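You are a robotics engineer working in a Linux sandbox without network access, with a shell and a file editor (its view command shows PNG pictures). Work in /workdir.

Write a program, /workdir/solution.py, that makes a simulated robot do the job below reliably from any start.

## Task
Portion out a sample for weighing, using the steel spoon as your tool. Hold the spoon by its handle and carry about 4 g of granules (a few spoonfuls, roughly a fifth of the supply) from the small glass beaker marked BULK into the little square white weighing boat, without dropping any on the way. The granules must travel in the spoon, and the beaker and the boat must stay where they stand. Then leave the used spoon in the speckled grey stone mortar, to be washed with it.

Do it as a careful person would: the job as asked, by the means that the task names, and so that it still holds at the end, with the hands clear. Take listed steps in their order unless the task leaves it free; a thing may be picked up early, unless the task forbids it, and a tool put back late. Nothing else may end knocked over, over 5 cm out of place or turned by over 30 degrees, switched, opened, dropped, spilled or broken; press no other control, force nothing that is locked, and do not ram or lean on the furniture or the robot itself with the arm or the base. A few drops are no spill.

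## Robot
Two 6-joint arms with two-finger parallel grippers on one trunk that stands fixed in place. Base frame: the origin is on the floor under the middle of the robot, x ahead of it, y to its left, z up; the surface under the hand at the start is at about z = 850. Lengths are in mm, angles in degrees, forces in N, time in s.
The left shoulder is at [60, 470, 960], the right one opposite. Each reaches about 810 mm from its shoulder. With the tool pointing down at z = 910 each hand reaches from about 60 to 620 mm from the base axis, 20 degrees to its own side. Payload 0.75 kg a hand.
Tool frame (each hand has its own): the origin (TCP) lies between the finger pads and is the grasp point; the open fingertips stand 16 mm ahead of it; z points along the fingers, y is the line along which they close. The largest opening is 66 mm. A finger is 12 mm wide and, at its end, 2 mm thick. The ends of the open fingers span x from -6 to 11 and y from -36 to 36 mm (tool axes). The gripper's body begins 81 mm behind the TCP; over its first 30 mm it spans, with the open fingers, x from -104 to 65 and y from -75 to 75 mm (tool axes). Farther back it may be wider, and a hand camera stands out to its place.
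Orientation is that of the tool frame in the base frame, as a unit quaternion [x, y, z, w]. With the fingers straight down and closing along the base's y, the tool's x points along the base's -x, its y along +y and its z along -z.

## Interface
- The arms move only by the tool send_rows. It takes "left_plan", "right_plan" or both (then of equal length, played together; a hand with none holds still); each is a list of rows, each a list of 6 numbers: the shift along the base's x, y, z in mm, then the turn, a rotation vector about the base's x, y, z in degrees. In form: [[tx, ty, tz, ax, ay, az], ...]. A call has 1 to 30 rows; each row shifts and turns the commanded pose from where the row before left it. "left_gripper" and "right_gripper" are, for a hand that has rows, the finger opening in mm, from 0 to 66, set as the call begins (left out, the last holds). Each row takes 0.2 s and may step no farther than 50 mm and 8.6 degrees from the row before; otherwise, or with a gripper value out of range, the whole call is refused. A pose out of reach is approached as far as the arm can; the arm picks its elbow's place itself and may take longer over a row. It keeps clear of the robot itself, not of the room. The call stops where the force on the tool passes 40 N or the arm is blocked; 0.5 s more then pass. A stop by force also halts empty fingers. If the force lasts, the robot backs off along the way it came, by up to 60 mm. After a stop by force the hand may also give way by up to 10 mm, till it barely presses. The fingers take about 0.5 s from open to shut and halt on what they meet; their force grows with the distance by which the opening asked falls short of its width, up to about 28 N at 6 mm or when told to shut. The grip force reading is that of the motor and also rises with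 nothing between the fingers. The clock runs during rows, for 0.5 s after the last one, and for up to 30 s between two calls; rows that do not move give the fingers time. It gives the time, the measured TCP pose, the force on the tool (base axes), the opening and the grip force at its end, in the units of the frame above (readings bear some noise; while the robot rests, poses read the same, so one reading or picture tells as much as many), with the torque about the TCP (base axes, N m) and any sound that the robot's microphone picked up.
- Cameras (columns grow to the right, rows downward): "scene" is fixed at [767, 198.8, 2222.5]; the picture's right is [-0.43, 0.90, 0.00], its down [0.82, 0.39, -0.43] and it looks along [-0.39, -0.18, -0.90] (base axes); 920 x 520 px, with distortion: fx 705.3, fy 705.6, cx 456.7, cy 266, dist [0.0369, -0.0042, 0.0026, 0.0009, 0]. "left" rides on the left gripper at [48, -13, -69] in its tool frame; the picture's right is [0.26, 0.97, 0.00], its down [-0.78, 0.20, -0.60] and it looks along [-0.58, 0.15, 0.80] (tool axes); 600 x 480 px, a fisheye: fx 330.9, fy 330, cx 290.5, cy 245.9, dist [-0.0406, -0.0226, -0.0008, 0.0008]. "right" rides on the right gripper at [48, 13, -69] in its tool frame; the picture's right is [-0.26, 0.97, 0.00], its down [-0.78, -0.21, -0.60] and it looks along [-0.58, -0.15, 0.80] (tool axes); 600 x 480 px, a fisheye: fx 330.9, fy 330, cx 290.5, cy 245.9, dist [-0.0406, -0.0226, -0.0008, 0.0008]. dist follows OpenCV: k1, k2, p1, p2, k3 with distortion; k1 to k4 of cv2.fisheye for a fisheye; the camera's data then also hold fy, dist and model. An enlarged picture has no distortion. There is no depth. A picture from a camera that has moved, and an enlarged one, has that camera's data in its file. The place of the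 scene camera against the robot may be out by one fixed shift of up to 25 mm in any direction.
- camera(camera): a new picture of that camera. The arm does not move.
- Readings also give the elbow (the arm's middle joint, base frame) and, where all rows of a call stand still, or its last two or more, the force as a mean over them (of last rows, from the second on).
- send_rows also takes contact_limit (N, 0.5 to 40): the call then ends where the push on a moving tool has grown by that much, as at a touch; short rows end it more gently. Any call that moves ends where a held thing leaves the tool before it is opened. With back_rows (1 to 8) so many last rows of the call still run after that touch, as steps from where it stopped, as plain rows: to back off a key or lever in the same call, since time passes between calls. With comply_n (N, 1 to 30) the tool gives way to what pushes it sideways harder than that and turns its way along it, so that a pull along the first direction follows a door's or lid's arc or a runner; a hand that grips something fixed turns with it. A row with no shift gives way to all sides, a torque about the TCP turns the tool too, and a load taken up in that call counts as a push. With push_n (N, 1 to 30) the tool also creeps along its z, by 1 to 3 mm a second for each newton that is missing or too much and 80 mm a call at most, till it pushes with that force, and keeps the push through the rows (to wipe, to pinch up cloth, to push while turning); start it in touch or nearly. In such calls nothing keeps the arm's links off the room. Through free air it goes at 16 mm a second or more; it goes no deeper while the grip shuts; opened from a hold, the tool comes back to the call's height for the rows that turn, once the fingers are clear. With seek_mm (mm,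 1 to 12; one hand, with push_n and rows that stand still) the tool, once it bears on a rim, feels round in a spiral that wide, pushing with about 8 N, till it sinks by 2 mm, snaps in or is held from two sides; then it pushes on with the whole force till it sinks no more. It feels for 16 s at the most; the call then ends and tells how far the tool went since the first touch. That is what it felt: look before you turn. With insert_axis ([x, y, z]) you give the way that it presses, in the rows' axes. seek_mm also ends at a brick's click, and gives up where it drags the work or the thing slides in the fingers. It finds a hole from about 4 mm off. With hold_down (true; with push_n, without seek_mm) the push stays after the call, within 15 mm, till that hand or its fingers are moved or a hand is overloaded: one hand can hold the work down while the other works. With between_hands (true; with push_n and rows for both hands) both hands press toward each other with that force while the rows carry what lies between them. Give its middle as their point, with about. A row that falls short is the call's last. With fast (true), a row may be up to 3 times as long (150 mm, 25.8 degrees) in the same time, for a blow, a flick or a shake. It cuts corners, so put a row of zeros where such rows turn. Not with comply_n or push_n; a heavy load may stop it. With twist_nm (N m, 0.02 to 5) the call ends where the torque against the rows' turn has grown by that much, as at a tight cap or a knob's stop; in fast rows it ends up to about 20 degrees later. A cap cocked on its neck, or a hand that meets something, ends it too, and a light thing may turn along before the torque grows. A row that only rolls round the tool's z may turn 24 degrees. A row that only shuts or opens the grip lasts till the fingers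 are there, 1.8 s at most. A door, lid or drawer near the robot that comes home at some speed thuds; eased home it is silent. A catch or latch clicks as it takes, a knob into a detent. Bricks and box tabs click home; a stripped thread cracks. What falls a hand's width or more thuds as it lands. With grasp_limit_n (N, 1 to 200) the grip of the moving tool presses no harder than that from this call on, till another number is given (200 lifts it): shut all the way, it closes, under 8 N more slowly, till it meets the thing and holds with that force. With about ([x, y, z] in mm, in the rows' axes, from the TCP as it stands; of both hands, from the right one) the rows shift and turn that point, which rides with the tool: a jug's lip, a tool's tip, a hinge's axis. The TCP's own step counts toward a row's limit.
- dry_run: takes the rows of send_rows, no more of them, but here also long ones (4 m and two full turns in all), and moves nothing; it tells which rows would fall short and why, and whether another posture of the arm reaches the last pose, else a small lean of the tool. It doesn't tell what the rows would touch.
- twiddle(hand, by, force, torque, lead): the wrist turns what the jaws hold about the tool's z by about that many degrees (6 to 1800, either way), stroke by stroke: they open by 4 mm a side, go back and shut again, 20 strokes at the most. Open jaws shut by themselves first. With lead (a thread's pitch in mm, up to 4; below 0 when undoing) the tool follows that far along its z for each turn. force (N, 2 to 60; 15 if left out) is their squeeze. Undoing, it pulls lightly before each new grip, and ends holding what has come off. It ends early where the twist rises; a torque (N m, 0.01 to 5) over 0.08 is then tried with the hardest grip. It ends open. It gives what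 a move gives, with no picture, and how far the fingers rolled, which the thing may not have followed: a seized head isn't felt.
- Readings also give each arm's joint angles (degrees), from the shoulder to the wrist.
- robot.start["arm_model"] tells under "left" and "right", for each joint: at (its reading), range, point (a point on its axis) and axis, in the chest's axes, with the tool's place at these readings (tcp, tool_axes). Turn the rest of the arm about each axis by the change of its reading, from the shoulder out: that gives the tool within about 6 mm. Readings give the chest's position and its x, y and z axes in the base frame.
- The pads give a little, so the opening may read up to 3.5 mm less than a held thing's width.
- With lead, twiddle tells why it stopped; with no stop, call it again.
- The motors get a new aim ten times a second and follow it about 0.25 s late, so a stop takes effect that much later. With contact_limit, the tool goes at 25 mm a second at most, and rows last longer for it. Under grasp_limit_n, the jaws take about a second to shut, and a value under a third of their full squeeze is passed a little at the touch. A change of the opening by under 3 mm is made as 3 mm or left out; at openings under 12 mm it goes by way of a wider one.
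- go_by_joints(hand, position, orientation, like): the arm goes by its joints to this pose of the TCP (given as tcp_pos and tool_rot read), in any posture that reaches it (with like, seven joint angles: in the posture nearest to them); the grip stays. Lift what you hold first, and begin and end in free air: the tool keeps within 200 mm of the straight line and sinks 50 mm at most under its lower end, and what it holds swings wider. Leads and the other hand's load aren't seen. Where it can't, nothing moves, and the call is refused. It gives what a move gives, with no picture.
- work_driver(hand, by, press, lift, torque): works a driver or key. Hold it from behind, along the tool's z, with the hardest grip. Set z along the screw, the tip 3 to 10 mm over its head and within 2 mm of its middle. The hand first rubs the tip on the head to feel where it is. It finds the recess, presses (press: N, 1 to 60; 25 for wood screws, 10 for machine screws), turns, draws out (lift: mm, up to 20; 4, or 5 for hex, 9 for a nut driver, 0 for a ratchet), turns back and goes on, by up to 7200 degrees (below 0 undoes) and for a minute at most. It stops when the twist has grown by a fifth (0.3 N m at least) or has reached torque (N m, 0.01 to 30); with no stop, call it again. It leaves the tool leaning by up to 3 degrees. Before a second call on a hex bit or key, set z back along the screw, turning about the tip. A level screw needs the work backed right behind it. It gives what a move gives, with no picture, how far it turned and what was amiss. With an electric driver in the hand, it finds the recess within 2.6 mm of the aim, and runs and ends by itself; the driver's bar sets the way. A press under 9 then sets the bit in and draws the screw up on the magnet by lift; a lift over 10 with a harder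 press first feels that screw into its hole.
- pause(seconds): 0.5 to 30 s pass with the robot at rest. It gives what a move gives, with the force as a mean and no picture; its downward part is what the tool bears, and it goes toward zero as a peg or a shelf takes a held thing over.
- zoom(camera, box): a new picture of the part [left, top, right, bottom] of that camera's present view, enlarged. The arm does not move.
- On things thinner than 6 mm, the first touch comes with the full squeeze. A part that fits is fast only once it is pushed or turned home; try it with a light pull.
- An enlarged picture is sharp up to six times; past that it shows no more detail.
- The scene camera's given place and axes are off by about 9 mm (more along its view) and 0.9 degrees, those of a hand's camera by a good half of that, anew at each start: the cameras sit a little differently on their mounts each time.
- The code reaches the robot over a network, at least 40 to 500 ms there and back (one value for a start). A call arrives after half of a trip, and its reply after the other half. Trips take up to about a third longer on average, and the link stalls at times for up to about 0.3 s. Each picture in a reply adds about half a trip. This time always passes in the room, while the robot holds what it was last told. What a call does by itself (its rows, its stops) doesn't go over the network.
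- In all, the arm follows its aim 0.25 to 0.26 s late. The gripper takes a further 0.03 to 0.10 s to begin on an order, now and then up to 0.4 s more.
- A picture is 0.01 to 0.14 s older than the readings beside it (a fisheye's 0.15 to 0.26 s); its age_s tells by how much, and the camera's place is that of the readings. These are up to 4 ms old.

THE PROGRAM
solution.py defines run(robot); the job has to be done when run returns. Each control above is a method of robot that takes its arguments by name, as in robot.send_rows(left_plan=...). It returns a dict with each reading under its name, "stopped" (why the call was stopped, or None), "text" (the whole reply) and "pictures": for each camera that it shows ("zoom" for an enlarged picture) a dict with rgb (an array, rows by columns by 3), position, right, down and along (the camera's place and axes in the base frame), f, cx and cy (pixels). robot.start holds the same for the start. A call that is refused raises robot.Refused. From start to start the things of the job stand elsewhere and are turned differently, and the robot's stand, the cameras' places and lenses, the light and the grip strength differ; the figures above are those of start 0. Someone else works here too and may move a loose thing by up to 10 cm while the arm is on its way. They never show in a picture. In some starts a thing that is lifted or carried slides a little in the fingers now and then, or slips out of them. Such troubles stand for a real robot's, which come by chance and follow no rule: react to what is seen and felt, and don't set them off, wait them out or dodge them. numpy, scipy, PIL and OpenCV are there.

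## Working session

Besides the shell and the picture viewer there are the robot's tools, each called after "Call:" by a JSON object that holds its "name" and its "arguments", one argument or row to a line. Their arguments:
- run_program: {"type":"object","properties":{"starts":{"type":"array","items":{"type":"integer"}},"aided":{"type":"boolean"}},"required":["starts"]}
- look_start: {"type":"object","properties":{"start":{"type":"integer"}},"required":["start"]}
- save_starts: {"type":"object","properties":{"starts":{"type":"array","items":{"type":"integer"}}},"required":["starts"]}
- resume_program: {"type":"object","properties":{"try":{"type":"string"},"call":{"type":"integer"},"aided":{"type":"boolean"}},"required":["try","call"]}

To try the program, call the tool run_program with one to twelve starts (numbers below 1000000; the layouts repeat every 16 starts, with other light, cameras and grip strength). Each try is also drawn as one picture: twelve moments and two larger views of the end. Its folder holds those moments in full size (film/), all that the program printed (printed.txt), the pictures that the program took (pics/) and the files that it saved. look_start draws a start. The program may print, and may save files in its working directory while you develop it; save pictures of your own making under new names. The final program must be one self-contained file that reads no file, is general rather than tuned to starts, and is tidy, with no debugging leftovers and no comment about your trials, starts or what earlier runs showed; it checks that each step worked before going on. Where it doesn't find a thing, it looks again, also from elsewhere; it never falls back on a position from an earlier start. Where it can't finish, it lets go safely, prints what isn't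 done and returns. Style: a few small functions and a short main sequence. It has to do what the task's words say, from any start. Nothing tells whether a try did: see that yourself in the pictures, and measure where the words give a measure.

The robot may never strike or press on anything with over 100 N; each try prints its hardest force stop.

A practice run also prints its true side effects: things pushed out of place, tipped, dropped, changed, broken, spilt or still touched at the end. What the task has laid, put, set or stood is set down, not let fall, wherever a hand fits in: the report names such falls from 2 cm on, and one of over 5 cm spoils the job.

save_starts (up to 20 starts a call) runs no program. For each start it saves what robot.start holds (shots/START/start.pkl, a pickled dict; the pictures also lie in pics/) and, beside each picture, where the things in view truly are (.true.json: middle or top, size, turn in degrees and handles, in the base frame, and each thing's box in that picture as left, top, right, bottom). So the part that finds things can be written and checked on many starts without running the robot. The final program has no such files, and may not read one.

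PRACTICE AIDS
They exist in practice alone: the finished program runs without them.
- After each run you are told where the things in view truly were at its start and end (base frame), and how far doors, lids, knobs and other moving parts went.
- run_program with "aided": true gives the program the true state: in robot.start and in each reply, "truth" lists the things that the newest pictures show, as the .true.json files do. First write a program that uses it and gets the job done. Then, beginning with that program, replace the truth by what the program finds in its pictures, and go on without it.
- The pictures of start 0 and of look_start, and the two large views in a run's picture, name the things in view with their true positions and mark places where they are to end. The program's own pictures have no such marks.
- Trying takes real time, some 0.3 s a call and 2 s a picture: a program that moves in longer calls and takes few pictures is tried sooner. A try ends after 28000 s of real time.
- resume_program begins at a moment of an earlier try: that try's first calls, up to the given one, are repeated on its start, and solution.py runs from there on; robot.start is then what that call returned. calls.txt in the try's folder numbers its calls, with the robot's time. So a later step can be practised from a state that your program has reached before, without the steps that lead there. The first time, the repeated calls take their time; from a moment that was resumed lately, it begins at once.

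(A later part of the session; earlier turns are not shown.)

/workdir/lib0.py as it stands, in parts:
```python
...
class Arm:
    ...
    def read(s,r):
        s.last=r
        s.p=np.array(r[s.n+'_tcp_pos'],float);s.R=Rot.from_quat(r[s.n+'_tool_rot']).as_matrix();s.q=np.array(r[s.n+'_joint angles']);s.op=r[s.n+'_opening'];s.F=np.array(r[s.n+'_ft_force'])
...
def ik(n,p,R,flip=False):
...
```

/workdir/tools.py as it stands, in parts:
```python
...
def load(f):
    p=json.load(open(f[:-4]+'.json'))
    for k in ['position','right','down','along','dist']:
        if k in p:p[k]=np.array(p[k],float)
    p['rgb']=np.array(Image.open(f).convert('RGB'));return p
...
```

```bash
cd /workdir && ls && cat lib0.py && cat vis0.py && cat tools.py
```

```text
cal.pkl
cal2.pkl
exp1.py
exp2.py
exp3.py
lib0.py
mont.py
pics
runs
shots
solution.py
start0
t.py
tools.py
v
vis0.py
import numpy as np, json, pickle
from scipy.spatial.transform import Rotation as Rot
np.set_printoptions(precision=1,suppress=True,linewidth=160)
def frame(head,pitch,side=1):
    """tool z at azimuth head, pitch below level; side=+1: tool x toward the heading"""
    h,p=np.radians([head,pitch])
    f=np.array([np.cos(h),np.sin(h),0]);u=np.array([0,0,1.])
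    z=f*np.cos(p)-u*np.sin(p); x=side*(f*np.sin(p)+u*np.cos(p))
    return np.column_stack([x,np.cross(z,x),z])
class Arm:
    def __init__(s,robot,name):
        s.r=robot;s.n=name;s.read(robot.start);s.cp=s.p.copy();s.cR=s.R.copy();s.log=[]
    def read(s,r):
        s.last=r
        s.p=np.array(r[s.n+'_tcp_pos'],float);s.R=Rot.from_quat(r[s.n+'_tool_rot']).as_matrix();s.q=np.array(r[s.n+'_joint angles']);s.op=r[s.n+'_opening'];s.F=np.array(r[s.n+'_ft_force'])
    def rows(s,way,mm,deg):
        out=[];p,R=s.cp,s.cR
        for p1,R1 in way:
            w=Rot.from_matrix(R1@R.T).as_rotvec(degrees=True);d=np.asarray(p1)-p
            n=max(1,int(np.ceil(max(np.linalg.norm(d)/mm,np.linalg.norm(w)/deg))))
            out+=[list(d/n)+list(w/n)]*n;p,R=np.asarray(p1,float),R1
        return out,p,R
    def go(s,way,mm=30,deg=8,hold=1,grip=None,**kw):
        out,p,R=s.rows(way,mm,deg);out+=[[0]*6]*hold
        if grip is not None: kw[s.n+'_gripper']=grip
        for i in range(0,len(out),30):
            r=s.r.send_rows(**{s.n+'_plan':[[float(a) for a in o] for o in out[i:i+30]]},**kw);s.read(r)
            if r['stopped']:
                print('STOP',r['stopped']);s.cp,s.cR=s.p.copy(),s.R.copy();return r
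        s.cp,s.cR=p,R
        return r
    def joints(s,p,R,**kw):
        r=s.r.go_by_joints(hand=s.n,position=[float(a) for a in p],orientation=[float(a) for a in Rot.from_matrix(R).as_quat()],**kw);s.read(r);s.cp,s.cR=np.array(p,float),R
        return r
    def show(s,tag=''):
        print(tag,'t',s.last['t'],'p',s.p,'err',s.p-s.cp,Rot.from_matrix(s.R@s.cR.T).as_rotvec(degrees=True),'q',s.q,'F',s.F,'op',s.op)
def thing(r,name):
    for t in r.get('truth',[]):
        if name in t['name']: return t
def project(pic,P):
    v=np.asarray(P,float)-pic['position']
    x,y,z=v@pic['right'],v@pic['down'],v@pic['along']
    m=pic.get('model');k=pic.get('dist')
    if m=='fisheye':
        r=np.hypot(x,y)+1e-9;t=np.arctan2(r,z);s=t*(1+k[0]*t**2+k[1]*t**4+k[2]*t**6+k[3]*t**8)/r;a,b=x*s,y*s
    else:
        a,b=x/z,y/z
        if m=='radial':
            r2=a*a+b*b;s=1+k[0]*r2+k[1]*r2**2+k[4]*r2**3
            a,b=a*s+2*k[2]*a*b+k[3]*(r2+2*a*a),b*s+k[2]*(r2+2*b*b)+2*k[3]*a*b
    return np.stack([pic['f']*a+pic['cx'],pic.get('fy',pic['f'])*b+pic['cy']],-1)
def zoom_at(robot,cam,pic,P,half):
    u,v=project(pic,P);H,W=pic['rgb'].shape[:2]
    u=np.clip(u,half,W-half);v=np.clip(v,half,H-half)
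    return robot.zoom(camera=cam,box=[int(u-half),int(v-half),int(u+half),int(v+half)])
def rx(a):c,s=np.cos(np.radians(a)),np.sin(np.radians(a));return np.array([[1,0,0],[0,c,-s],[0,s,c]])
def ry(a):c,s=np.cos(np.radians(a)),np.sin(np.radians(a));return np.array([[c,0,s],[0,1,0],[-s,0,c]])
def rz(a):c,s=np.cos(np.radians(a)),np.sin(np.radians(a));return np.array([[c,-s,0],[s,c,0],[0,0,1]])
SH={'right':np.array([60,-470,960.]),'left':np.array([60,470,960.])}
SG={'right':1,'left':-1}
def fk(n,q):
    if len(q)==7:q=np.delete(q,2)
    s=SG[n];A=rz(s*q[0])@ry(q[1]);e=SH[n]+A@[59.55,0,300];B=A@ry(q[2]);w=e+B@[0,0,300]
    R=B@rz(s*q[3])@ry(q[4])@rz(s*q[5])
    return w+R[:,2]*199.7,R
def ik(n,p,R,flip=False):
    s=SG[n];w=p-R[:,2]*199.7-SH[n];a=np.degrees(np.arctan2(w[1],w[0]));r=np.hypot(w[0],w[1]);D=np.linalg.norm(w)
    U=np.hypot(59.55,300);b0=np.degrees(np.arctan2(59.55,300))
    c=(D*D-U*U-300**2)/(2*U*300)
    if abs(c)>1:return None
    bend=np.degrees(np.arccos(c));up=np.degrees(np.arctan2(r,w[2])-np.arctan2(300*np.sin(np.radians(bend)),U+300*c))
    q1,q2=up-b0,bend+b0
    M=(rz(a)@ry(q1+q2)).T@R
    f=-1 if flip else 1
    q4=f*np.degrees(np.arccos(np.clip(M[2,2],-1,1)));q3=np.degrees(np.arctan2(f*M[1,2],f*M[0,2]));q5=np.degrees(np.arctan2(f*M[2,1],-f*M[2,0]))
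    return np.array([s*a,q1,q2,s*q3,q4,s*q5])
def jway(n,q0,q1,step=4):
    if len(q0)==7:q0=np.delete(q0,2)
    k=int(np.abs(q1-q0).max()/step)+1
    return [fk(n,q0+(q1-q0)*i/k) for i in range(1,k+1)]
def jgo(A,p,R,step=5,**kw):
    q=ik(A.n,np.array(p,float),R)
    return A.go(jway(A.n,ik(A.n,A.cp,A.cR),q,step),mm=45,deg=8.4,**kw)
# spoon frame: origin at the tip, x from handle to tip, z up when it rests
SP_S=np.array([-140,-125,-115,-104,-94,-84,-74,-64,-53,-48,-44,-40,-35,-30,-23,-15,-10,-5,-2,0.])
SP_LOW=np.array([1,0,.8,3,4.7,6.5,8.3,10.1,11.4,11,8.5,5,2.5,1,0,1,2.3,4.5,6.5,9])-9.3
def spoon_R(head,pitch): return rz(head)@ry(pitch)
def min_pitch(u,depth,gap,rin=23.5,rout=26):
    """least pitch at which the underside clears the near rim, tip at u, depth below the rim"""
    s=np.linspace(-110,0,111);h=np.interp(s,SP_S,SP_LOW)
    for a in np.arange(0,89,.5):
        c,n=np.cos(np.radians(a)),np.sin(np.radians(a))
        U=u+s*c+h*n;Z=-depth-s*n+h*c
        if not np.any((U<-rin+gap)&(Z<gap)):return a
    return 89
import cv2
from scipy.optimize import least_squares
from scipy.ndimage import gaussian_filter1d
def grey(pic):
    if 'grey' not in pic: pic['grey']=pic['rgb'].astype(np.float32).mean(2)
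    return pic['grey']
def sample(img,uv):
    uv=uv.astype(np.float32)
    return cv2.remap(img,uv[...,0],uv[...,1],cv2.INTER_LINEAR,borderMode=cv2.BORDER_REPLICATE)
def top_view(pic,centre,half,res):
    t=np.arange(-half,half+res/2,res);X,Y=np.meshgrid(t,t)
    P=np.stack([X,Y,0*X],-1)+centre
    return sample(grey(pic),project(pic,P)),P
RIM_R,RIM_Z=26.9,922.5
def rim_curve(c,n=72,r=None):
    a=np.linspace(0,2*np.pi,n,endpoint=False);d=np.c_[np.cos(a),np.sin(a),0*a]
    return c+(r or RIM_R)*d,np.c_[-d[:,1],d[:,0],0*a]
def boat_curve(c,yaw,h=30.4):
    t=np.linspace(-22,22,14);P=np.c_[0*t+h,t,0*t];T=np.tile([0,1,0],(len(t),1))
    return np.vstack([P@rz(yaw+a).T for a in(0,90,180,270)])+c,np.vstack([T@rz(yaw+a).T for a in(0,90,180,270)])
def edges(pic,P,T,kind,reach):
    uv=project(pic,P);t=project(pic,P+.1*T)-uv;t/=np.linalg.norm(t,axis=1)[:,None]+1e-9
    n=np.c_[t[:,1],-t[:,0]]*-1
    scale=pic['f']/(np.linalg.norm(P-pic['position'],axis=1) if pic.get('model')=='fisheye' else (P-pic['position'])@pic['along'])
    d=.1;o=np.arange(-reach-3,reach+3+d/2,d)
    I=sample(grey(pic),uv[:,None]+n[:,None]*(o[None,:,None]*scale[:,None,None]))
    if kind=='ridge':
        I=gaussian_filter1d(I,5,axis=1);k=24
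        r=I-np.maximum(np.roll(I,k,1),np.roll(I,-k,1))*.5-.25*(np.roll(I,k,1)+np.roll(I,-k,1))
    else:
        r=-gaussian_filter1d(I,4,axis=1,order=1)*10
    r=r[:,30:-30];o=o[30:-30]
    j=np.argmax(r*np.exp(-.5*(o/reach)**2),1);s=r[np.arange(len(j)),j]
    H,W=grey(pic).shape;ok=(uv.min(1)>3)&(uv[:,0]<W-4)&(uv[:,1]<H-4)
    w=np.clip(s/(np.percentile(s,70)*.6+3),0,1)**2*ok
    return uv+n*(o[j]*scale)[:,None],n/scale[:,None],w
def find_rim(pic,centre,half):
    g,P=top_view(pic,np.r_[centre[:2],RIM_Z],half+32,.8)
    g=cv2.GaussianBlur(g,(0,0),.8)
    th=cv2.morphologyEx(g,cv2.MORPH_TOPHAT,cv2.getStructuringElement(cv2.MORPH_ELLIPSE,(9,9)))
    th=np.minimum(th/(g+10),.35)
    t=np.arange(-40,41)*.8;r=np.hypot(*np.meshgrid(t,t));best=None
    for k in (.9,.95,1,1.05,1.1):
        K=np.exp(-.5*((r-RIM_R*k)/1.2)**2);K2=np.exp(-.5*((np.abs(r-RIM_R*k)-4)/1.)**2)
        K=(K/K.sum()-K2/K2.sum()).astype(np.float32)
        m=cv2.matchTemplate(th,K,cv2.TM_CCORR);_,v,_,(x,y)=cv2.minMaxLoc(m)
        if best is None or v>best[0]:best=v,P[y+40,x+40],k
    return best
def find_boat(pic,centre,half):
    g,P=top_view(pic,np.r_[centre[:2],866],half+42,1.5);best=None
    t=np.arange(-28,29)*1.5;X,Y=np.meshgrid(t,t)
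    for a in range(0,90,6):
        c,s=np.cos(np.radians(a)),np.sin(np.radians(a))
        K=np.clip(30.5-np.maximum(np.abs(X*c+Y*s),np.abs(Y*c-X*s)),-1,1).astype(np.float32)
        _,v,_,(x,y)=cv2.minMaxLoc(cv2.matchTemplate(g,K,cv2.TM_CCOEFF_NORMED))
        if best is None or v>best[0]:best=v,P[y+28,x+28],a
    return best
def moved(p,x):
    q=dict(p);r=Rot.from_rotvec(x[:3],degrees=True).as_matrix()
    for k in ['right','down','along']:q[k]=r@p[k]
    q['position']=p['position']+x[3:6];return q
exec(open('/workdir/lib0.py').read())
import cv2,glob
from PIL import Image
def load(f):
    p=json.load(open(f[:-4]+'.json'))
    for k in ['position','right','down','along','dist']:
        if k in p:p[k]=np.array(p[k],float)
    p['rgb']=np.array(Image.open(f).convert('RGB'));return p
def ortho(pic,o,ex,ey,xr,yr,s=8,grid=10):
    X,Y=np.meshgrid(np.arange(xr[0],xr[1],1/s),np.arange(yr[1],yr[0],-1/s))
    P=np.asarray(o,float)+X[...,None]*np.asarray(ex,float)+Y[...,None]*np.asarray(ey,float)
    uv=project(pic,P).astype(np.float32)
    im=cv2.remap(pic['rgb'],uv[...,0],uv[...,1],cv2.INTER_CUBIC)
    if grid:
        ov=im.copy()
        for x in range(int(np.ceil(xr[0]/grid)*grid),xr[1],grid):
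            u=int((x-xr[0])*s);cv2.line(ov,(u,0),(u,im.shape[0]),(255,0,0),1);cv2.putText(im,str(x),(u+2,12),0,.4,(255,255,0));cv2.putText(ov,str(x),(u+2,12),0,.4,(255,255,0))
        for y in range(int(np.ceil(yr[0]/grid)*grid),yr[1],grid):
            v=int((yr[1]-y)*s);cv2.line(ov,(0,v),(im.shape[1],v),(255,0,0),1);cv2.putText(im,str(y),(2,v-2),0,.4,(255,255,0));cv2.putText(ov,str(y),(2,v-2),0,.4,(255,255,0))
        im=cv2.addWeighted(im,.6,ov,.4,0)
    return im
def save(f,im):Image.fromarray(im).save(f)
def vcat(ims):
    w=max(i.shape[1] for i in ims);return np.vstack([np.pad(i,((0,0),(0,w-i.shape[1]),(0,0))) for i in ims])
def hcat(ims):
    h=max(i.shape[0] for i in ims);return np.hstack([np.pad(i,((0,h-i.shape[0]),(0,0),(0,0))) for i in ims])
```

```bash
cd /workdir && cat exp2.py && cat exp3.py && ls runs && ls runs/011_start10 && cat shots/0/pics/*scene*.true.json | head -80
```

```text
def spoon_truth(robot):
    r=robot.camera(camera='right');sp=thing(r,'spoon')
    yaw=sp['yaw'];d=np.array([np.cos(np.radians(yaw)),np.sin(np.radians(yaw)),0])
    return np.array(sp['centre']),d,yaw
def grasp(robot,R,pitch=55,back=27):
    while True:
        c,d,yaw=spoon_truth(robot)
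        G=frame(yaw,pitch);g=c-d*(back+7); g[2]=870
        jgo(R,g+[0,0,100],G)
        R.go([(g+[0,0,5],G)],grip=44);R.show('15')
        c2,_,_=spoon_truth(robot)
        if np.linalg.norm(c2-c)<5: break
        R.go([(g+[0,0,100],G)])
    lag=R.p[2]-R.cp[2]
    for i in range(14):
        R.go([(R.cp+[0,0,-3],G)],hold=0);R.show('down')
        if R.p[2]-R.cp[2]>lag+4:break
    r=R.go([(R.cp+[0,0,4],G)],grip=0,hold=2,grasp_limit_n=5);R.show('shut');print(thing(r,'spoon'))
    r=R.go([(R.cp,G)],grip=0,hold=4,grasp_limit_n=200);R.show('shut');print(thing(r,'spoon'))
    assert R.op>5
    sp=thing(r,'spoon');S=spoon_R(sp['yaw'],0);tip=np.array(sp['centre'])+S@[70,0,2.3]
    R.tip=R.R.T@(tip-R.p);R.S=R.R.T@S
    r=R.go([(R.cp+[0,0,130],G)],mm=15);R.show('lift');print(thing(r,'spoon'))
def look(robot,P,half):
    pic=robot.camera(camera='left')['pictures']['left']
    r=zoom_at(robot,'left',pic,P,half)
def tool(R,tip,head,pitch):
    T=spoon_R(head,pitch)@R.S.T
    return tip-T@R.tip,T
def true_tip(r):
    s=thing(r,'spoon');S=spoon_R(s['yaw'],s['tilt'])
    return np.array(s['centre'])+S@[70,0,2.3],s['yaw'],s['tilt']
def run(robot):
    R=Arm(robot,'right');L=Arm(robot,'left')
    b=np.array(thing(robot.start,'beaker')['centre']);bo=np.array(thing(robot.start,'boat')['centre']);m=np.array(thing(robot.start,'mortar')['centre'])
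    jgo(L,[375,70,1020],frame(-105,50,-1));L.go([([375,50,925],frame(-105,50,-1))]);L.show('L')
    grasp(robot,R)
    head=-20;f=rz(head)[:,0]
    def at(u,z):return np.array([b[0],b[1],z])+f*u
    jgo(R,*tool(R,at(-7,945),head,78))
    off=np.zeros(3);dh=0;dp=0
    def step(u,z,pitch,n=1,gain=.7):
        nonlocal off,dh,dp
        for i in range(n):
            r=R.go([tool(R,at(u,z)+off,head+dh,pitch+dp)],mm=4,deg=3)
            t,y,tl=true_tip(r);assert abs(tl-pitch)<15;e=t-at(u,z);off=off-gain*e
            if pitch>15:dp-=gain*.5*(tl-pitch)
            if pitch<70:dh-=gain*.5*(y-head)
        print('u,z,p',u,z,pitch,'e',rz(-head)@e,y,tl,'off',off,round(dp,1),'bk',thing(r,'beaker')['centre'],thing(r,'beaker')['tilt'],'t',r['t'])
    step(-7,945,78,4)
    for z in [925,905,885,872,864,858]:step(-7,z,78)
    pic=robot.camera(camera='left')['pictures']['left'];box=project(pic,b);print(box)
    def shot():zoom_at(robot,'left',pic,b,90)
    shot()
    for u,z in [(0,857),(6,857),(12,857),(16,858),(19,860),(20,864),(21,870),(21,878),(21,886),(21,894),(21,902),(21,910),(21,918),(21,926),(21,938)]:
        step(u,z,min(78,min_pitch(u,922-z,2)))
        if z in(860,870,886,902,938):shot()
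        if z in(860,886,938):robot.camera(camera='right')
def cam_pose(target,head,pitch,dist):
    G=frame(head,pitch)
    d=G@np.array([-0.33,-0.1,0.94]);d/=np.linalg.norm(d)
    return target-d*dist-G@[48,13,-69],G
def run(robot):
    R=Arm(robot,'right');L=Arm(robot,'left')
    jgo(L,[300,560,1130],frame(20,90,-1))
    rng=np.random.default_rng(int(R.p[0]*10))
    b=np.array(thing(robot.start,'beaker')['centre']);bo=np.array(thing(robot.start,'boat')['centre'])
    mid=(b+bo)/2;sep=np.linalg.norm(b-bo)
    d=b-SH['right'];az=np.degrees(np.arctan2(d[1],d[0]))
    todo=[]
    for sg in (1,-1):
        for dh in (180,140,110,85,60,35):
            for pitch in (50,75,100,125):
                if dh==180 and sg<0:continue
                p,G=cam_pose(mid,az+sg*dh,pitch,max(210,sep*1.25));q=ik('right',p,G)
                if q is None or np.abs(q[5])>170 or q[4]>122 or abs(q[3])>170 or q[1]>66 or q[2]<25:continue
                low=min((p+G@v)[2] for v in ([0,0,16],[-104,40,-81],[-104,-40,-81],[60,30,-69],[60,-30,-69]))
                if low<965:continue
                todo.append((q[5]+q[3]*.01,p,G))
    todo.sort(key=lambda t:t[0]);print(len(todo))
    log=[]
    for _,p,G in todo[::max(1,len(todo)//14)]:
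        for dz in (0,12):
            r=jgo(R,p+[0,0,dz],G) if dz==0 else R.go([(p+[0,0,dz],G)])
            if r['stopped']:break
            r=robot.camera(camera='right')
            log.append(dict(cp=R.cp,cR=R.cR,p=R.p,R=R.R,q=R.q,F=R.F,pic=r['pictures']['right'],b=thing(r,'beaker'),bo=thing(r,'boat')))
    pickle.dump(log,open('log.pkl','wb'))
002_start0
003_start0
004_start0
005_start1
006_start1
007_start1
008_start10
009_start10
010_start10
010_start14
010_start5
010_start6
011_start10
011_start5
011_start6
calls.txt
film
film.png
log.pkl
pics
printed.txt
solution.py
{"time_s": 0.0, "things": [{"name": "sampling spoon", "centre": [358.0, -390.0, 857.0], "size": [140.0, 29.0, 14.0], "yaw": 176.0, "tilt": 0, "foot_top_z": [850.0, 864.0], "handles": [[377.0, -391.0, 857.0]], "box": [266, 262, 306, 317]}, {"name": "beaker", "centre": [429.0, -215.0, 886.0], "size": [55.0, 52.0, 72.0], "yaw": -27.0, "tilt": 0, "foot_top_z": [850.0, 922.0], "box": [321, 327, 354, 364]}, {"name": "weighing boat", "centre": [374.0, -35.0, 858.0], "size": [60.0, 60.0, 16.0], "yaw": 178.0, "tilt": 0, "foot_top_z": [850.0, 866.0], "box": [413, 344, 450, 380]}, {"name": "mortar", "centre": [368.0, 181.0, 895.0], "size": [130.0, 127.0, 90.0], "yaw": -114.0, "tilt": 0, "foot_top_z": [850.0, 940.0], "box": [500, 361, 570, 433]}, {"name": "blister pouch", "centre": [578.0, 520.0, 854.0], "size": [84.0, 111.0, 9.0], "yaw": -96.0, "tilt": 0, "foot_top_z": [850.0, 859.0]}, {"name": "bench towel", "centre": [371.0, 698.0, 851.0], "corners": [[482.0, 552.0, 851.0], [473.0, 849.0, 851.0], [250.0, 849.0, 852.0], [258.0, 551.0, 852.0]], "top_z": 852.0, "own_corners": [[250.0, 849.0, 852.0], [258.0, 551.0, 852.0], [482.0, 552.0, 851.0], [473.0, 849.0, 851.0]], "lies_open": 1.0, "box": [700, 461, 895, 540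]}, {"name": "blister pouch", "centre": [578.0, 630.0, 854.0], "size": [84.0, 111.0, 9.0], "yaw": -91.0, "tilt": 0, "foot_top_z": [850.0, 859.0]}, {"name": "granulate jar cap", "centre": [548.0, -500.0, 927.0], "size": [74.0, 74.0, 16.0], "yaw": -96.0, "tilt": 0, "foot_top_z": [919.0, 935.0], "box": [157, 314, 198, 353]}, {"name": "granulate jar", "centre": [548.0, -500.0, 891.0], "size": [80.0, 80.0, 82.0], "yaw": -96.0, "tilt": 0, "foot_top_z": [850.0, 932.0], "box": [162, 319, 211, 365]}, {"name": "blister pouch", "centre": [578.0, 740.0, 854.0], "size": [84.0, 111.0, 9.0], "yaw": -86.0, "tilt": 0, "foot_top_z": [850.0, 859.0]}]}
```

View /workdir/start0/pics/000_scene.png

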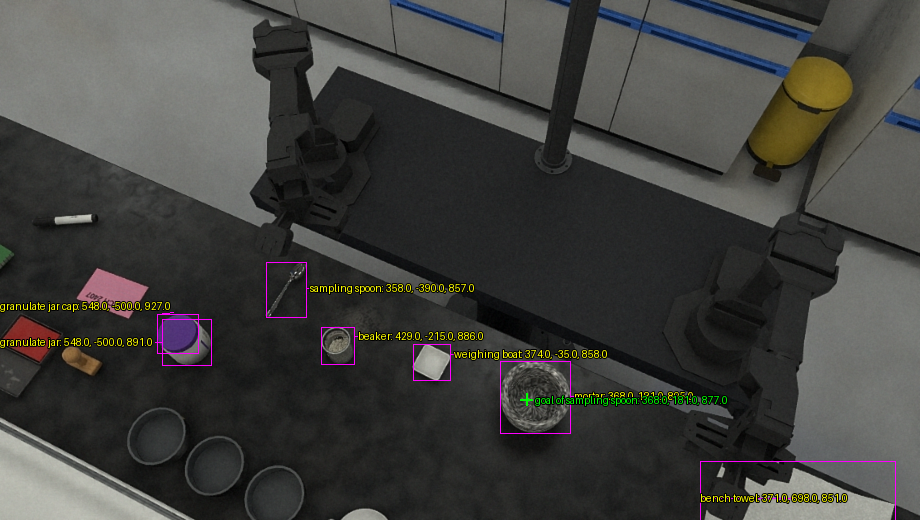

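```bash
cd /workdir && cat t.py | head -120; ls v | head -80; ls runs/010_start5/pics | head -30; cat runs/010_start5/printed.txt | head -60
```

```text
exec(open('tools.py').read());exec(open('vis0.py').read())
out=pickle.load(open('cal.pkl','rb'))
np.set_printoptions(precision=2)
def RV(v):return Rot.from_rotvec(v,degrees=True).as_matrix()
def grav(q):
    # gravity torque shape for shoulder, elbow, forearm roll, wrist
    def U(q):
        A=rz(q[0])@ry(q[1]);e=A@[59.55,0,300];B=A@ry(q[2]);w=e+B@[0,0,300];R=B@rz(q[3])@ry(q[4])@rz(q[5])
        return (.8*e[2]/2+.9*(e[2]+w[2])/2+.9*(w[2]+R[2,2]*80))*9.81e-3
    return np.array([-(U(q+d)-U(q-d))/np.radians(2) for d in np.eye(6)])
def pred(e,a,mode):
    p=e['pic'];R=e['R'];t=e['p'];C=np.c_[p['right'],p['down'],p['along']]
    cam=R.T@(p['position']-t)+a[6:9];Cl=RV(a[9:12])@R.T@C
    q=np.delete(e['q'],2)
    if 'j' in mode:
        dq=a[12:18].copy()
        if 'g' in mode: dq=dq+a[18:24]*e['g']
        if 's' in mode: dq=dq+a[24:30]*(q-e['qm'])/50
        t0,R0=fk('right',q);t1,R1=fk('right',q+dq);t=t+t1-t0;R=R1@R0.T@R
    if 'r' in mode: R=RV(a[:3])@R
    if 't' in mode: t=t+a[3:6]
    return t+R@cam,R@Cl
for s,log in out.items():
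  for i,e in enumerate(log):
    p=e['pic'];x=e['x'];b=np.r_[e['b']['centre'][:2],RIM_Z];bo=np.r_[e['bo']['centre'][:2],866]
    cur=[rim_curve(b),boat_curve(bo,e['bo']['yaw']+{10:.22,6:-.3,5:-.4}[s])]
    for reach in (3,2,1,.7):
        E=[edges(moved(p,x),*cu,kind,reach) for cu,kind in zip(cur,['ridge','fall'])]
        f=lambda x:np.concatenate([((project(moved(p,x),cu[0])-t)*n).sum(1)*np.sqrt(w) for cu,(t,n,w) in zip(cur,E)])
        r=least_squares(f,x,loss='cauchy',f_scale=reach/4);x=r.x
    fr=[np.mean((np.abs(r.fun[sl])<.25)&(E[j][2]>.3)) for j,sl in enumerate([slice(0,72),slice(72,None)])]
    e['x']=x;e['ok']=min(fr)>.65
  log=[e for e in log if e['ok']];qm=np.mean([np.delete(e['q'],2) for e in log],0)
  for e in log:
    e['m']=m=moved(e['pic'],e['x']);e['C']=np.c_[m['right'],m['down'],m['along']];e['g']=grav(np.delete(e['q'],2));e['qm']=qm
    e['L']=np.array([np.r_[e['b']['centre'][:2],RIM_Z],np.r_[e['bo']['centre'][:2],866]])
  for mode in ['rt','j','jg','jrt','jsg','jsgrt']:
    def f(a):
        r=[]
        for e in log:
            c,C=pred(e,a,mode)
            r.append(np.r_[((e['L']-c)@C-(e['L']-e['m']['position'])@e['C']).ravel(),Rot.from_matrix(C@e['C'].T).as_rotvec(degrees=True)*2])
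        return np.r_[np.concatenate(r),a[:6]/30,a[6:9]/4,a[9:12]/.4,a[12:]/10]
    r=least_squares(f,np.zeros(30),loss='soft_l1',max_nfev=20);F=r.fun[:-30].reshape(-1,9)
    print(s,len(log),mode,'rms',(np.sqrt((F**2).mean(0))/[1,1,1,1,1,1,2,2,2]).round(1),'rot',r.x[:3].round(1),'t',r.x[3:6].round(1),'cam',r.x[6:12].round(1),'dq',r.x[12:18].round(1) if 'j' in mode else '',r.x[18:24].round(1) if 'g' in mode else '',r.x[24:].round(1) if 's' in mode else '')
pickle.dump(out,open('cal2.pkl','wb'))
a.png
scene0.png
scene1.png
scene2.png
scene3.png
000_left.json
000_left.png
000_right.json
000_right.png
000_scene.json
000_scene.png
005_right.json
005_right.png
30
Traceback (most recent call last):
  File "solution.py", line 123, in run
    r=robot.camera(camera='right');R.read(r)
                                   ~~~~~~^^^
  File "solution.py", line 15, in read
    s.p=np.array(r[s.n+'_tcp_pos'],float);s.R=Rot.from_quat(r[s.n+'_tool_rot']).as_matrix();s.q=np.array(r[s.n+'_joint angles']);s.op=r[s.n+'_opening'];s.F=np.array(r[s.n+'_ft_force'])
                 ~^^^^^^^^^^^^^^^^
KeyError: 'right_tcp_pos'
```

```bash
cd /workdir && cat runs/011_start10/pics/$(ls runs/011_start10/pics | grep right.json | sed -n 3p) && cat > t2.py <<'E'
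exec(open('tools.py').read())
np.set_printoptions(precision=2)
for s in (10,5):
    log=pickle.load(open(f'runs/011_start{s}/log.pkl','rb'));prev=None
    for e in log:
        qc=ik('right',e['cp'],e['cR']);q=ik('right',e['p'],e['R'])
        if prev is not None: print('d',(qc-prev).round(0),' err',q-qc,' q',q.round(0))
        prev=qc
E
python3 t2.py | awk '{gsub(/ +/," ");print}' | head -60
```

```text
{"position": [393.6, -87.1, 1089.2], "right": [0.0934, -0.9949, -0.0382], "down": [-0.9126, -0.1008, 0.3961], "along": [-0.398, -0.0021, -0.9174], "f": 330.9, "cx": 290.5, "cy": 245.9, "fy": 330.0, "dist": [-0.0406, -0.0226, -0.0008, 0.0008], "model": "fisheye", "age_s": 0.229}d [ 0. -0. -2. 0. 2. -0.] err [ 0.07 0.97 -1.13 -0.25 2.36 0.3 ] q [ 56. 19. 76. -9. 76. -143.]
d [-11. 26. -41. 17. 33. 14.] err [ 0.16 1.9 -3.06 -0.01 3.14 0.16] q [ 45. 46. 33. 8. 110. -129.]
d [-0. 1. -5. 0. 3. 1.] err [ 0.13 2.75 -4.64 0.07 3.87 0.26] q [ 45. 48. 26. 8. 114. -128.]
d [ 13. -23. 42. -22. -31. 13.] err [-0.24 2.57 -1.35 0.6 2.36 -0.62] q [ 58. 24. 71. -13. 81. -116.]
d [ 0. -0. -2. 0. 2. -1.] err [-0.3 2.63 -0.92 0.66 1.95 -0.44] q [ 58. 24. 70. -13. 83. -116.]
d [ 10. -19. 40. -28. -36. 8.] err [-0.25 1.78 -1.14 1.8 2.16 -1.65] q [ 68. 4. 110. -40. 47. -109.]
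d [-0. -1. -1. 1. 2. -2.] err [-0.1 1.67 -0.44 1.47 1.86 -1.36] q [ 68. 3. 109. -39. 49. -111.]
d [-25. 31. -55. 50. 48. 3.] err [ 0.01 0.65 -0.73 0.09 1.67 -0.17] q [ 43. 34. 54. 10. 97. -107.]
d [ 0. 0. -3. 0. 2. 0.] err [-0. 0.91 -1.14 0.25 2.01 0.11] q [ 43. 34. 51. 10. 100. -106.]
d [ 16. -6. 12. -25. -9. 15.] err [-0.27 2.89 -1.84 0.91 2.4 -0.66] q [ 59. 30. 61. -14. 91. -91.]
d [ 0. 0. -2. -0. 2. -1.] err [-0.27 2.73 -1. 0.88 1.89 -0.26] q [ 59. 30. 60. -14. 93. -92.]
d [ 15. -12. 32. -28. -23. 5.] err [-0.26 2.17 -1.46 1.72 1.99 -1.3 ] q [ 74. 18. 92. -41. 71. -87.]
d [ 0. -1. -1. 1. 2. -1.] err [-0.15 2.12 -0.64 1.35 1.55 -1.19] q [ 74. 17. 91. -41. 72. -89.]
d [-31. 10. -24. 52. 15. 5.] err [-0.25 0.4 -0.39 0.43 1.45 -0.7 ] q [ 43. 25. 68. 10. 87. -83.]
d [-0. -0. -2. -0. 2. 0.] err [-0.24 0.65 -0.49 0.5 1.42 -0.34] q [ 43. 25. 66. 10. 89. -83.]
d [ 31. 7. 1. -49. 4. 8.] err [-0.47 0.19 -0.7 1.16 1.19 -1.16] q [ 74. 32. 66. -37. 93. -75.]
d [ 0. -0. -2. -0. 2. -1.] err [-0.44 0.63 -0.54 1.17 1.27 -0.64] q [ 74. 32. 64. -38. 95. -76.]
d [-15. 3. -14. 25. 6. 7.] err [-0.16 0.57 -0.71 0.53 1.25 -0.7 ] q [ 59. 35. 50. -13. 101. -69.]
d [ 0. 0. -3. -0. 2. -1.] err [-0.16 0.79 -1.01 0.64 1.5 -0.29] q [ 59. 36. 47. -13. 104. -69.]
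d [-13. -18. 31. 22. -26. 18.] err [-0.34 2.02 -0.55 0.93 1.26 -0.88] q [ 46. 20. 79. 9. 78. -52.]
d [-0. -0. -2. -0. 2. 0.] err [-0.38 1.91 0.37 1.05 0.67 -0.68] q [ 46. 19. 78. 9. 79. -51.]
d [ 11. 28. -46. -18. 36. 9.] err [-0.6 -0.13 0.4 1.43 0.4 -0.12] q [ 57. 45. 32. -9. 115. -41.]
d [ 0. 2. -6. -0. 4. -1.] err [-0.56 -0.27 0.59 1.36 0.3 0.15] q [ 57. 47. 26. -9. 119. -42.]
d [ -5. -33. 59. 11. -47. 39.] err [-0.37 0.99 0.75 0.98 -0.06 -1.15] q [52. 15. 86. 1. 71. -4.]
d [ 0. -0. -2. -0. 2. 0.] err [-0.38 1.12 1.27 0.94 -0.2 -0.96] q [52. 15. 84. 1. 73. -4.]
d [ 6. 5. -5. -8. 3. 48.] err [-0.16 -0.93 1.58 0.34 -0.65 -0.5 ] q [59. 18. 80. -7. 76. 44.]
d [ 0. -0. -2. 0. 2. -0.] err [-0.19 -0.56 1.63 0.39 -0.56 -0.26] q [59. 18. 78. -7. 78. 44.]
d [-13. 23. -37. 21. 28. 19.] err [ 0.24 -1.23 2.55 -0.42 -1.34 -0.11] q [ 46. 41. 41. 13. 105. 64.]
d [ 0. 1. -4. 0. 3. 1.] err [ 0.15 -1. 2.07 -0.43 -1.08 -0.17] q [ 46. 42. 36. 13. 109. 65.]
d [-15. -2. 16. 24. -9. 9.] err [ 0.06 1.22 0.56 -0.76 -0.03 -0.1 ] q [ 31. 43. 51. 37. 101. 74.]
d [ 0. -0. -2. 0. 2. 1.] err [ 0.02 1.3 1.38 -0.79 -0.71 -0.17] q [ 31. 43. 50. 38. 102. 75.]
d [ 30. -15. 17. -48. -17. 1.] err [-0.05 1.31 0.76 -0.36 -0.14 -0.19] q [ 61. 28. 66. -10. 85. 76.]
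d [ 0. -0. -2. 0. 2. -0.] err [-0.03 1.23 1.91 -0.34 -0.92 0.21] q [ 61. 28. 65. -10. 87. 76.]
d [-32. -4. 19. 51. -12. 8.] err [ 0.17 1.17 0.5 -1.16 -0.08 0.28] q [30. 24. 83. 40. 76. 84.]
d [ 0. -1. -1. -0. 2. 1.] err [ 0.16 1.21 1.37 -0.79 -0.64 0.21] q [30. 23. 82. 40. 77. 85.]
d [ 15. 12. -28. -26. 17. 1.] err [-0.07 -0.85 1.8 -0.46 -0.73 -0. ] q [45. 33. 55. 15. 94. 86.]
d [ 0. 0. -3. 0. 2. 1.] err [ 0.04 -0.74 1.73 -0.63 -0.71 -0.08] q [45. 33. 52. 14. 96. 86.]
d [ 16. 1. 0. -25. -1. 13.] err [ 0.01 -0.86 1.54 -0.43 -0.25 -0.15] q [ 61. 34. 53. -10. 95. 99.]
d [ 0. 0. -3. -0. 3. -0.] err [ 0.08 -1.09 2.28 -0.46 -1.08 0.23] q [ 61. 34. 50. -10. 97. 99.]
d [-28. -28. 56. 53. -45. 1.] err [ 0.44 1.09 -0.06 -1.96 0.57 1.58] q [ 33. 9. 104. 41. 53. 102.]
d [ 0. -1. -1. -1. 2. 2.] err [ 0.34 0.94 0.77 -1.4 -0.07 1.3 ] q [ 33. 8. 103. 41. 54. 103.]
d [ 12. 19. -37. -28. 29. 7.] err [ 0.24 -0.48 1.06 -0.85 -0.27 0.36] q [ 45. 26. 66. 13. 83. 109.]
d [ 0. -0. -2. -0. 2. 1.] err [ 0.24 -0.46 1.29 -0.89 -0.28 0.19] q [ 45. 26. 64. 13. 85. 109.]
d [ 14. 20. -32. -23. 23. 12.] err [ 0.24 0.05 0.23 -0.63 0.35 -0.13] q [ 59. 46. 31. -9. 109. 121.]
d [ 0. 2. -6. -0. 4. -1.] err [ 0.34 -0.51 1.4 -0.71 -0.21 0.42] q [ 59. 48. 26. -10. 112. 121.]
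d [-13. -28. 50. 20. -38. 14.] err [ 0.37 1.71 0.04 -1.15 0.87 0.35] q [ 47. 23. 74. 10. 75. 134.]
d [-0. -0. -2. -0. 2. 0.] err [ 0.31 1.9 0.54 -0.99 0.53 0.31] q [ 47. 23. 72. 10. 77. 135.]
d [-0. -0. -2. 0. 2. 0.] err [ 0.1 0.73 -0.41 0. 1.48 0.12] q [ 31. 27. 63. 6. 100. -143.]
d [-2. -6. 12. 3. -9. 22.] err [ 0. 2.96 -1.49 0.09 1.94 -0.22] q [ 29. 23. 74. 9. 91. -122.]
d [ 0. -0. -2. 0. 2. 0.] err [-0.02 3.06 -0.56 -0. 1.64 -0.22] q [ 29. 23. 73. 9. 93. -121.]
d [-1. -6. 12. 1. -9. 23.] err [-0.14 2.61 -1.04 0.4 1.63 -0.33] q [ 28. 16. 84. 10. 84. -99.]
d [ 0. -0. -2. -0. 2. 0.] err [-0.23 2.57 -0.05 0.51 1.34 -0.43] q [ 28. 16. 83. 10. 86. -98.]
d [ 19. 2. -0. -25. 1. 22.] err [-0.46 1.55 -0.41 1.18 1.13 -0.67] q [ 46. 17. 82. -14. 87. -77.]
d [-0. -0. -2. 0. 2. -1.] err [-0.43 1.73 0.4 1.08 0.55 -0.24] q [ 46. 16. 81. -14. 88. -77.]
d [ 18. -4. 19. -26. -10. 4.] err [-0.33 1.94 -1.04 1.41 1.33 -1.12] q [ 65. 13. 99. -40. 79. -74.]
d [ 0. -1. -1. 0. 2. -1.] err [-0.33 2.13 -0.23 1.11 0.96 -0.74] q [ 65. 12. 98. -40. 80. -75.]
d [-19. 10. -24. 29. 15. 20.] err [-0.25 -0. 0.24 0.88 0.65 -0.59] q [ 46. 20. 75. -11. 95. -54.]
d [ 0. -0. -2. -0. 2. -0.] err [-0.32 0.33 0.16 1. 0.56 -0.26] q [ 46. 21. 73. -11. 97. -55.]
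d [-13. -18. 28. 19. -27. 16.] err [-0.48 1.65 -0.4 0.83 0.87 -0.86] q [ 32. 4. 100. 7. 70. -40.]
d [ 0. -0. -2. -0. 2. 0.] err [-0.46 1.57 0.79 0.94 0.35 -1.04] q [ 33. 3. 100. 7. 72. -39.]
```

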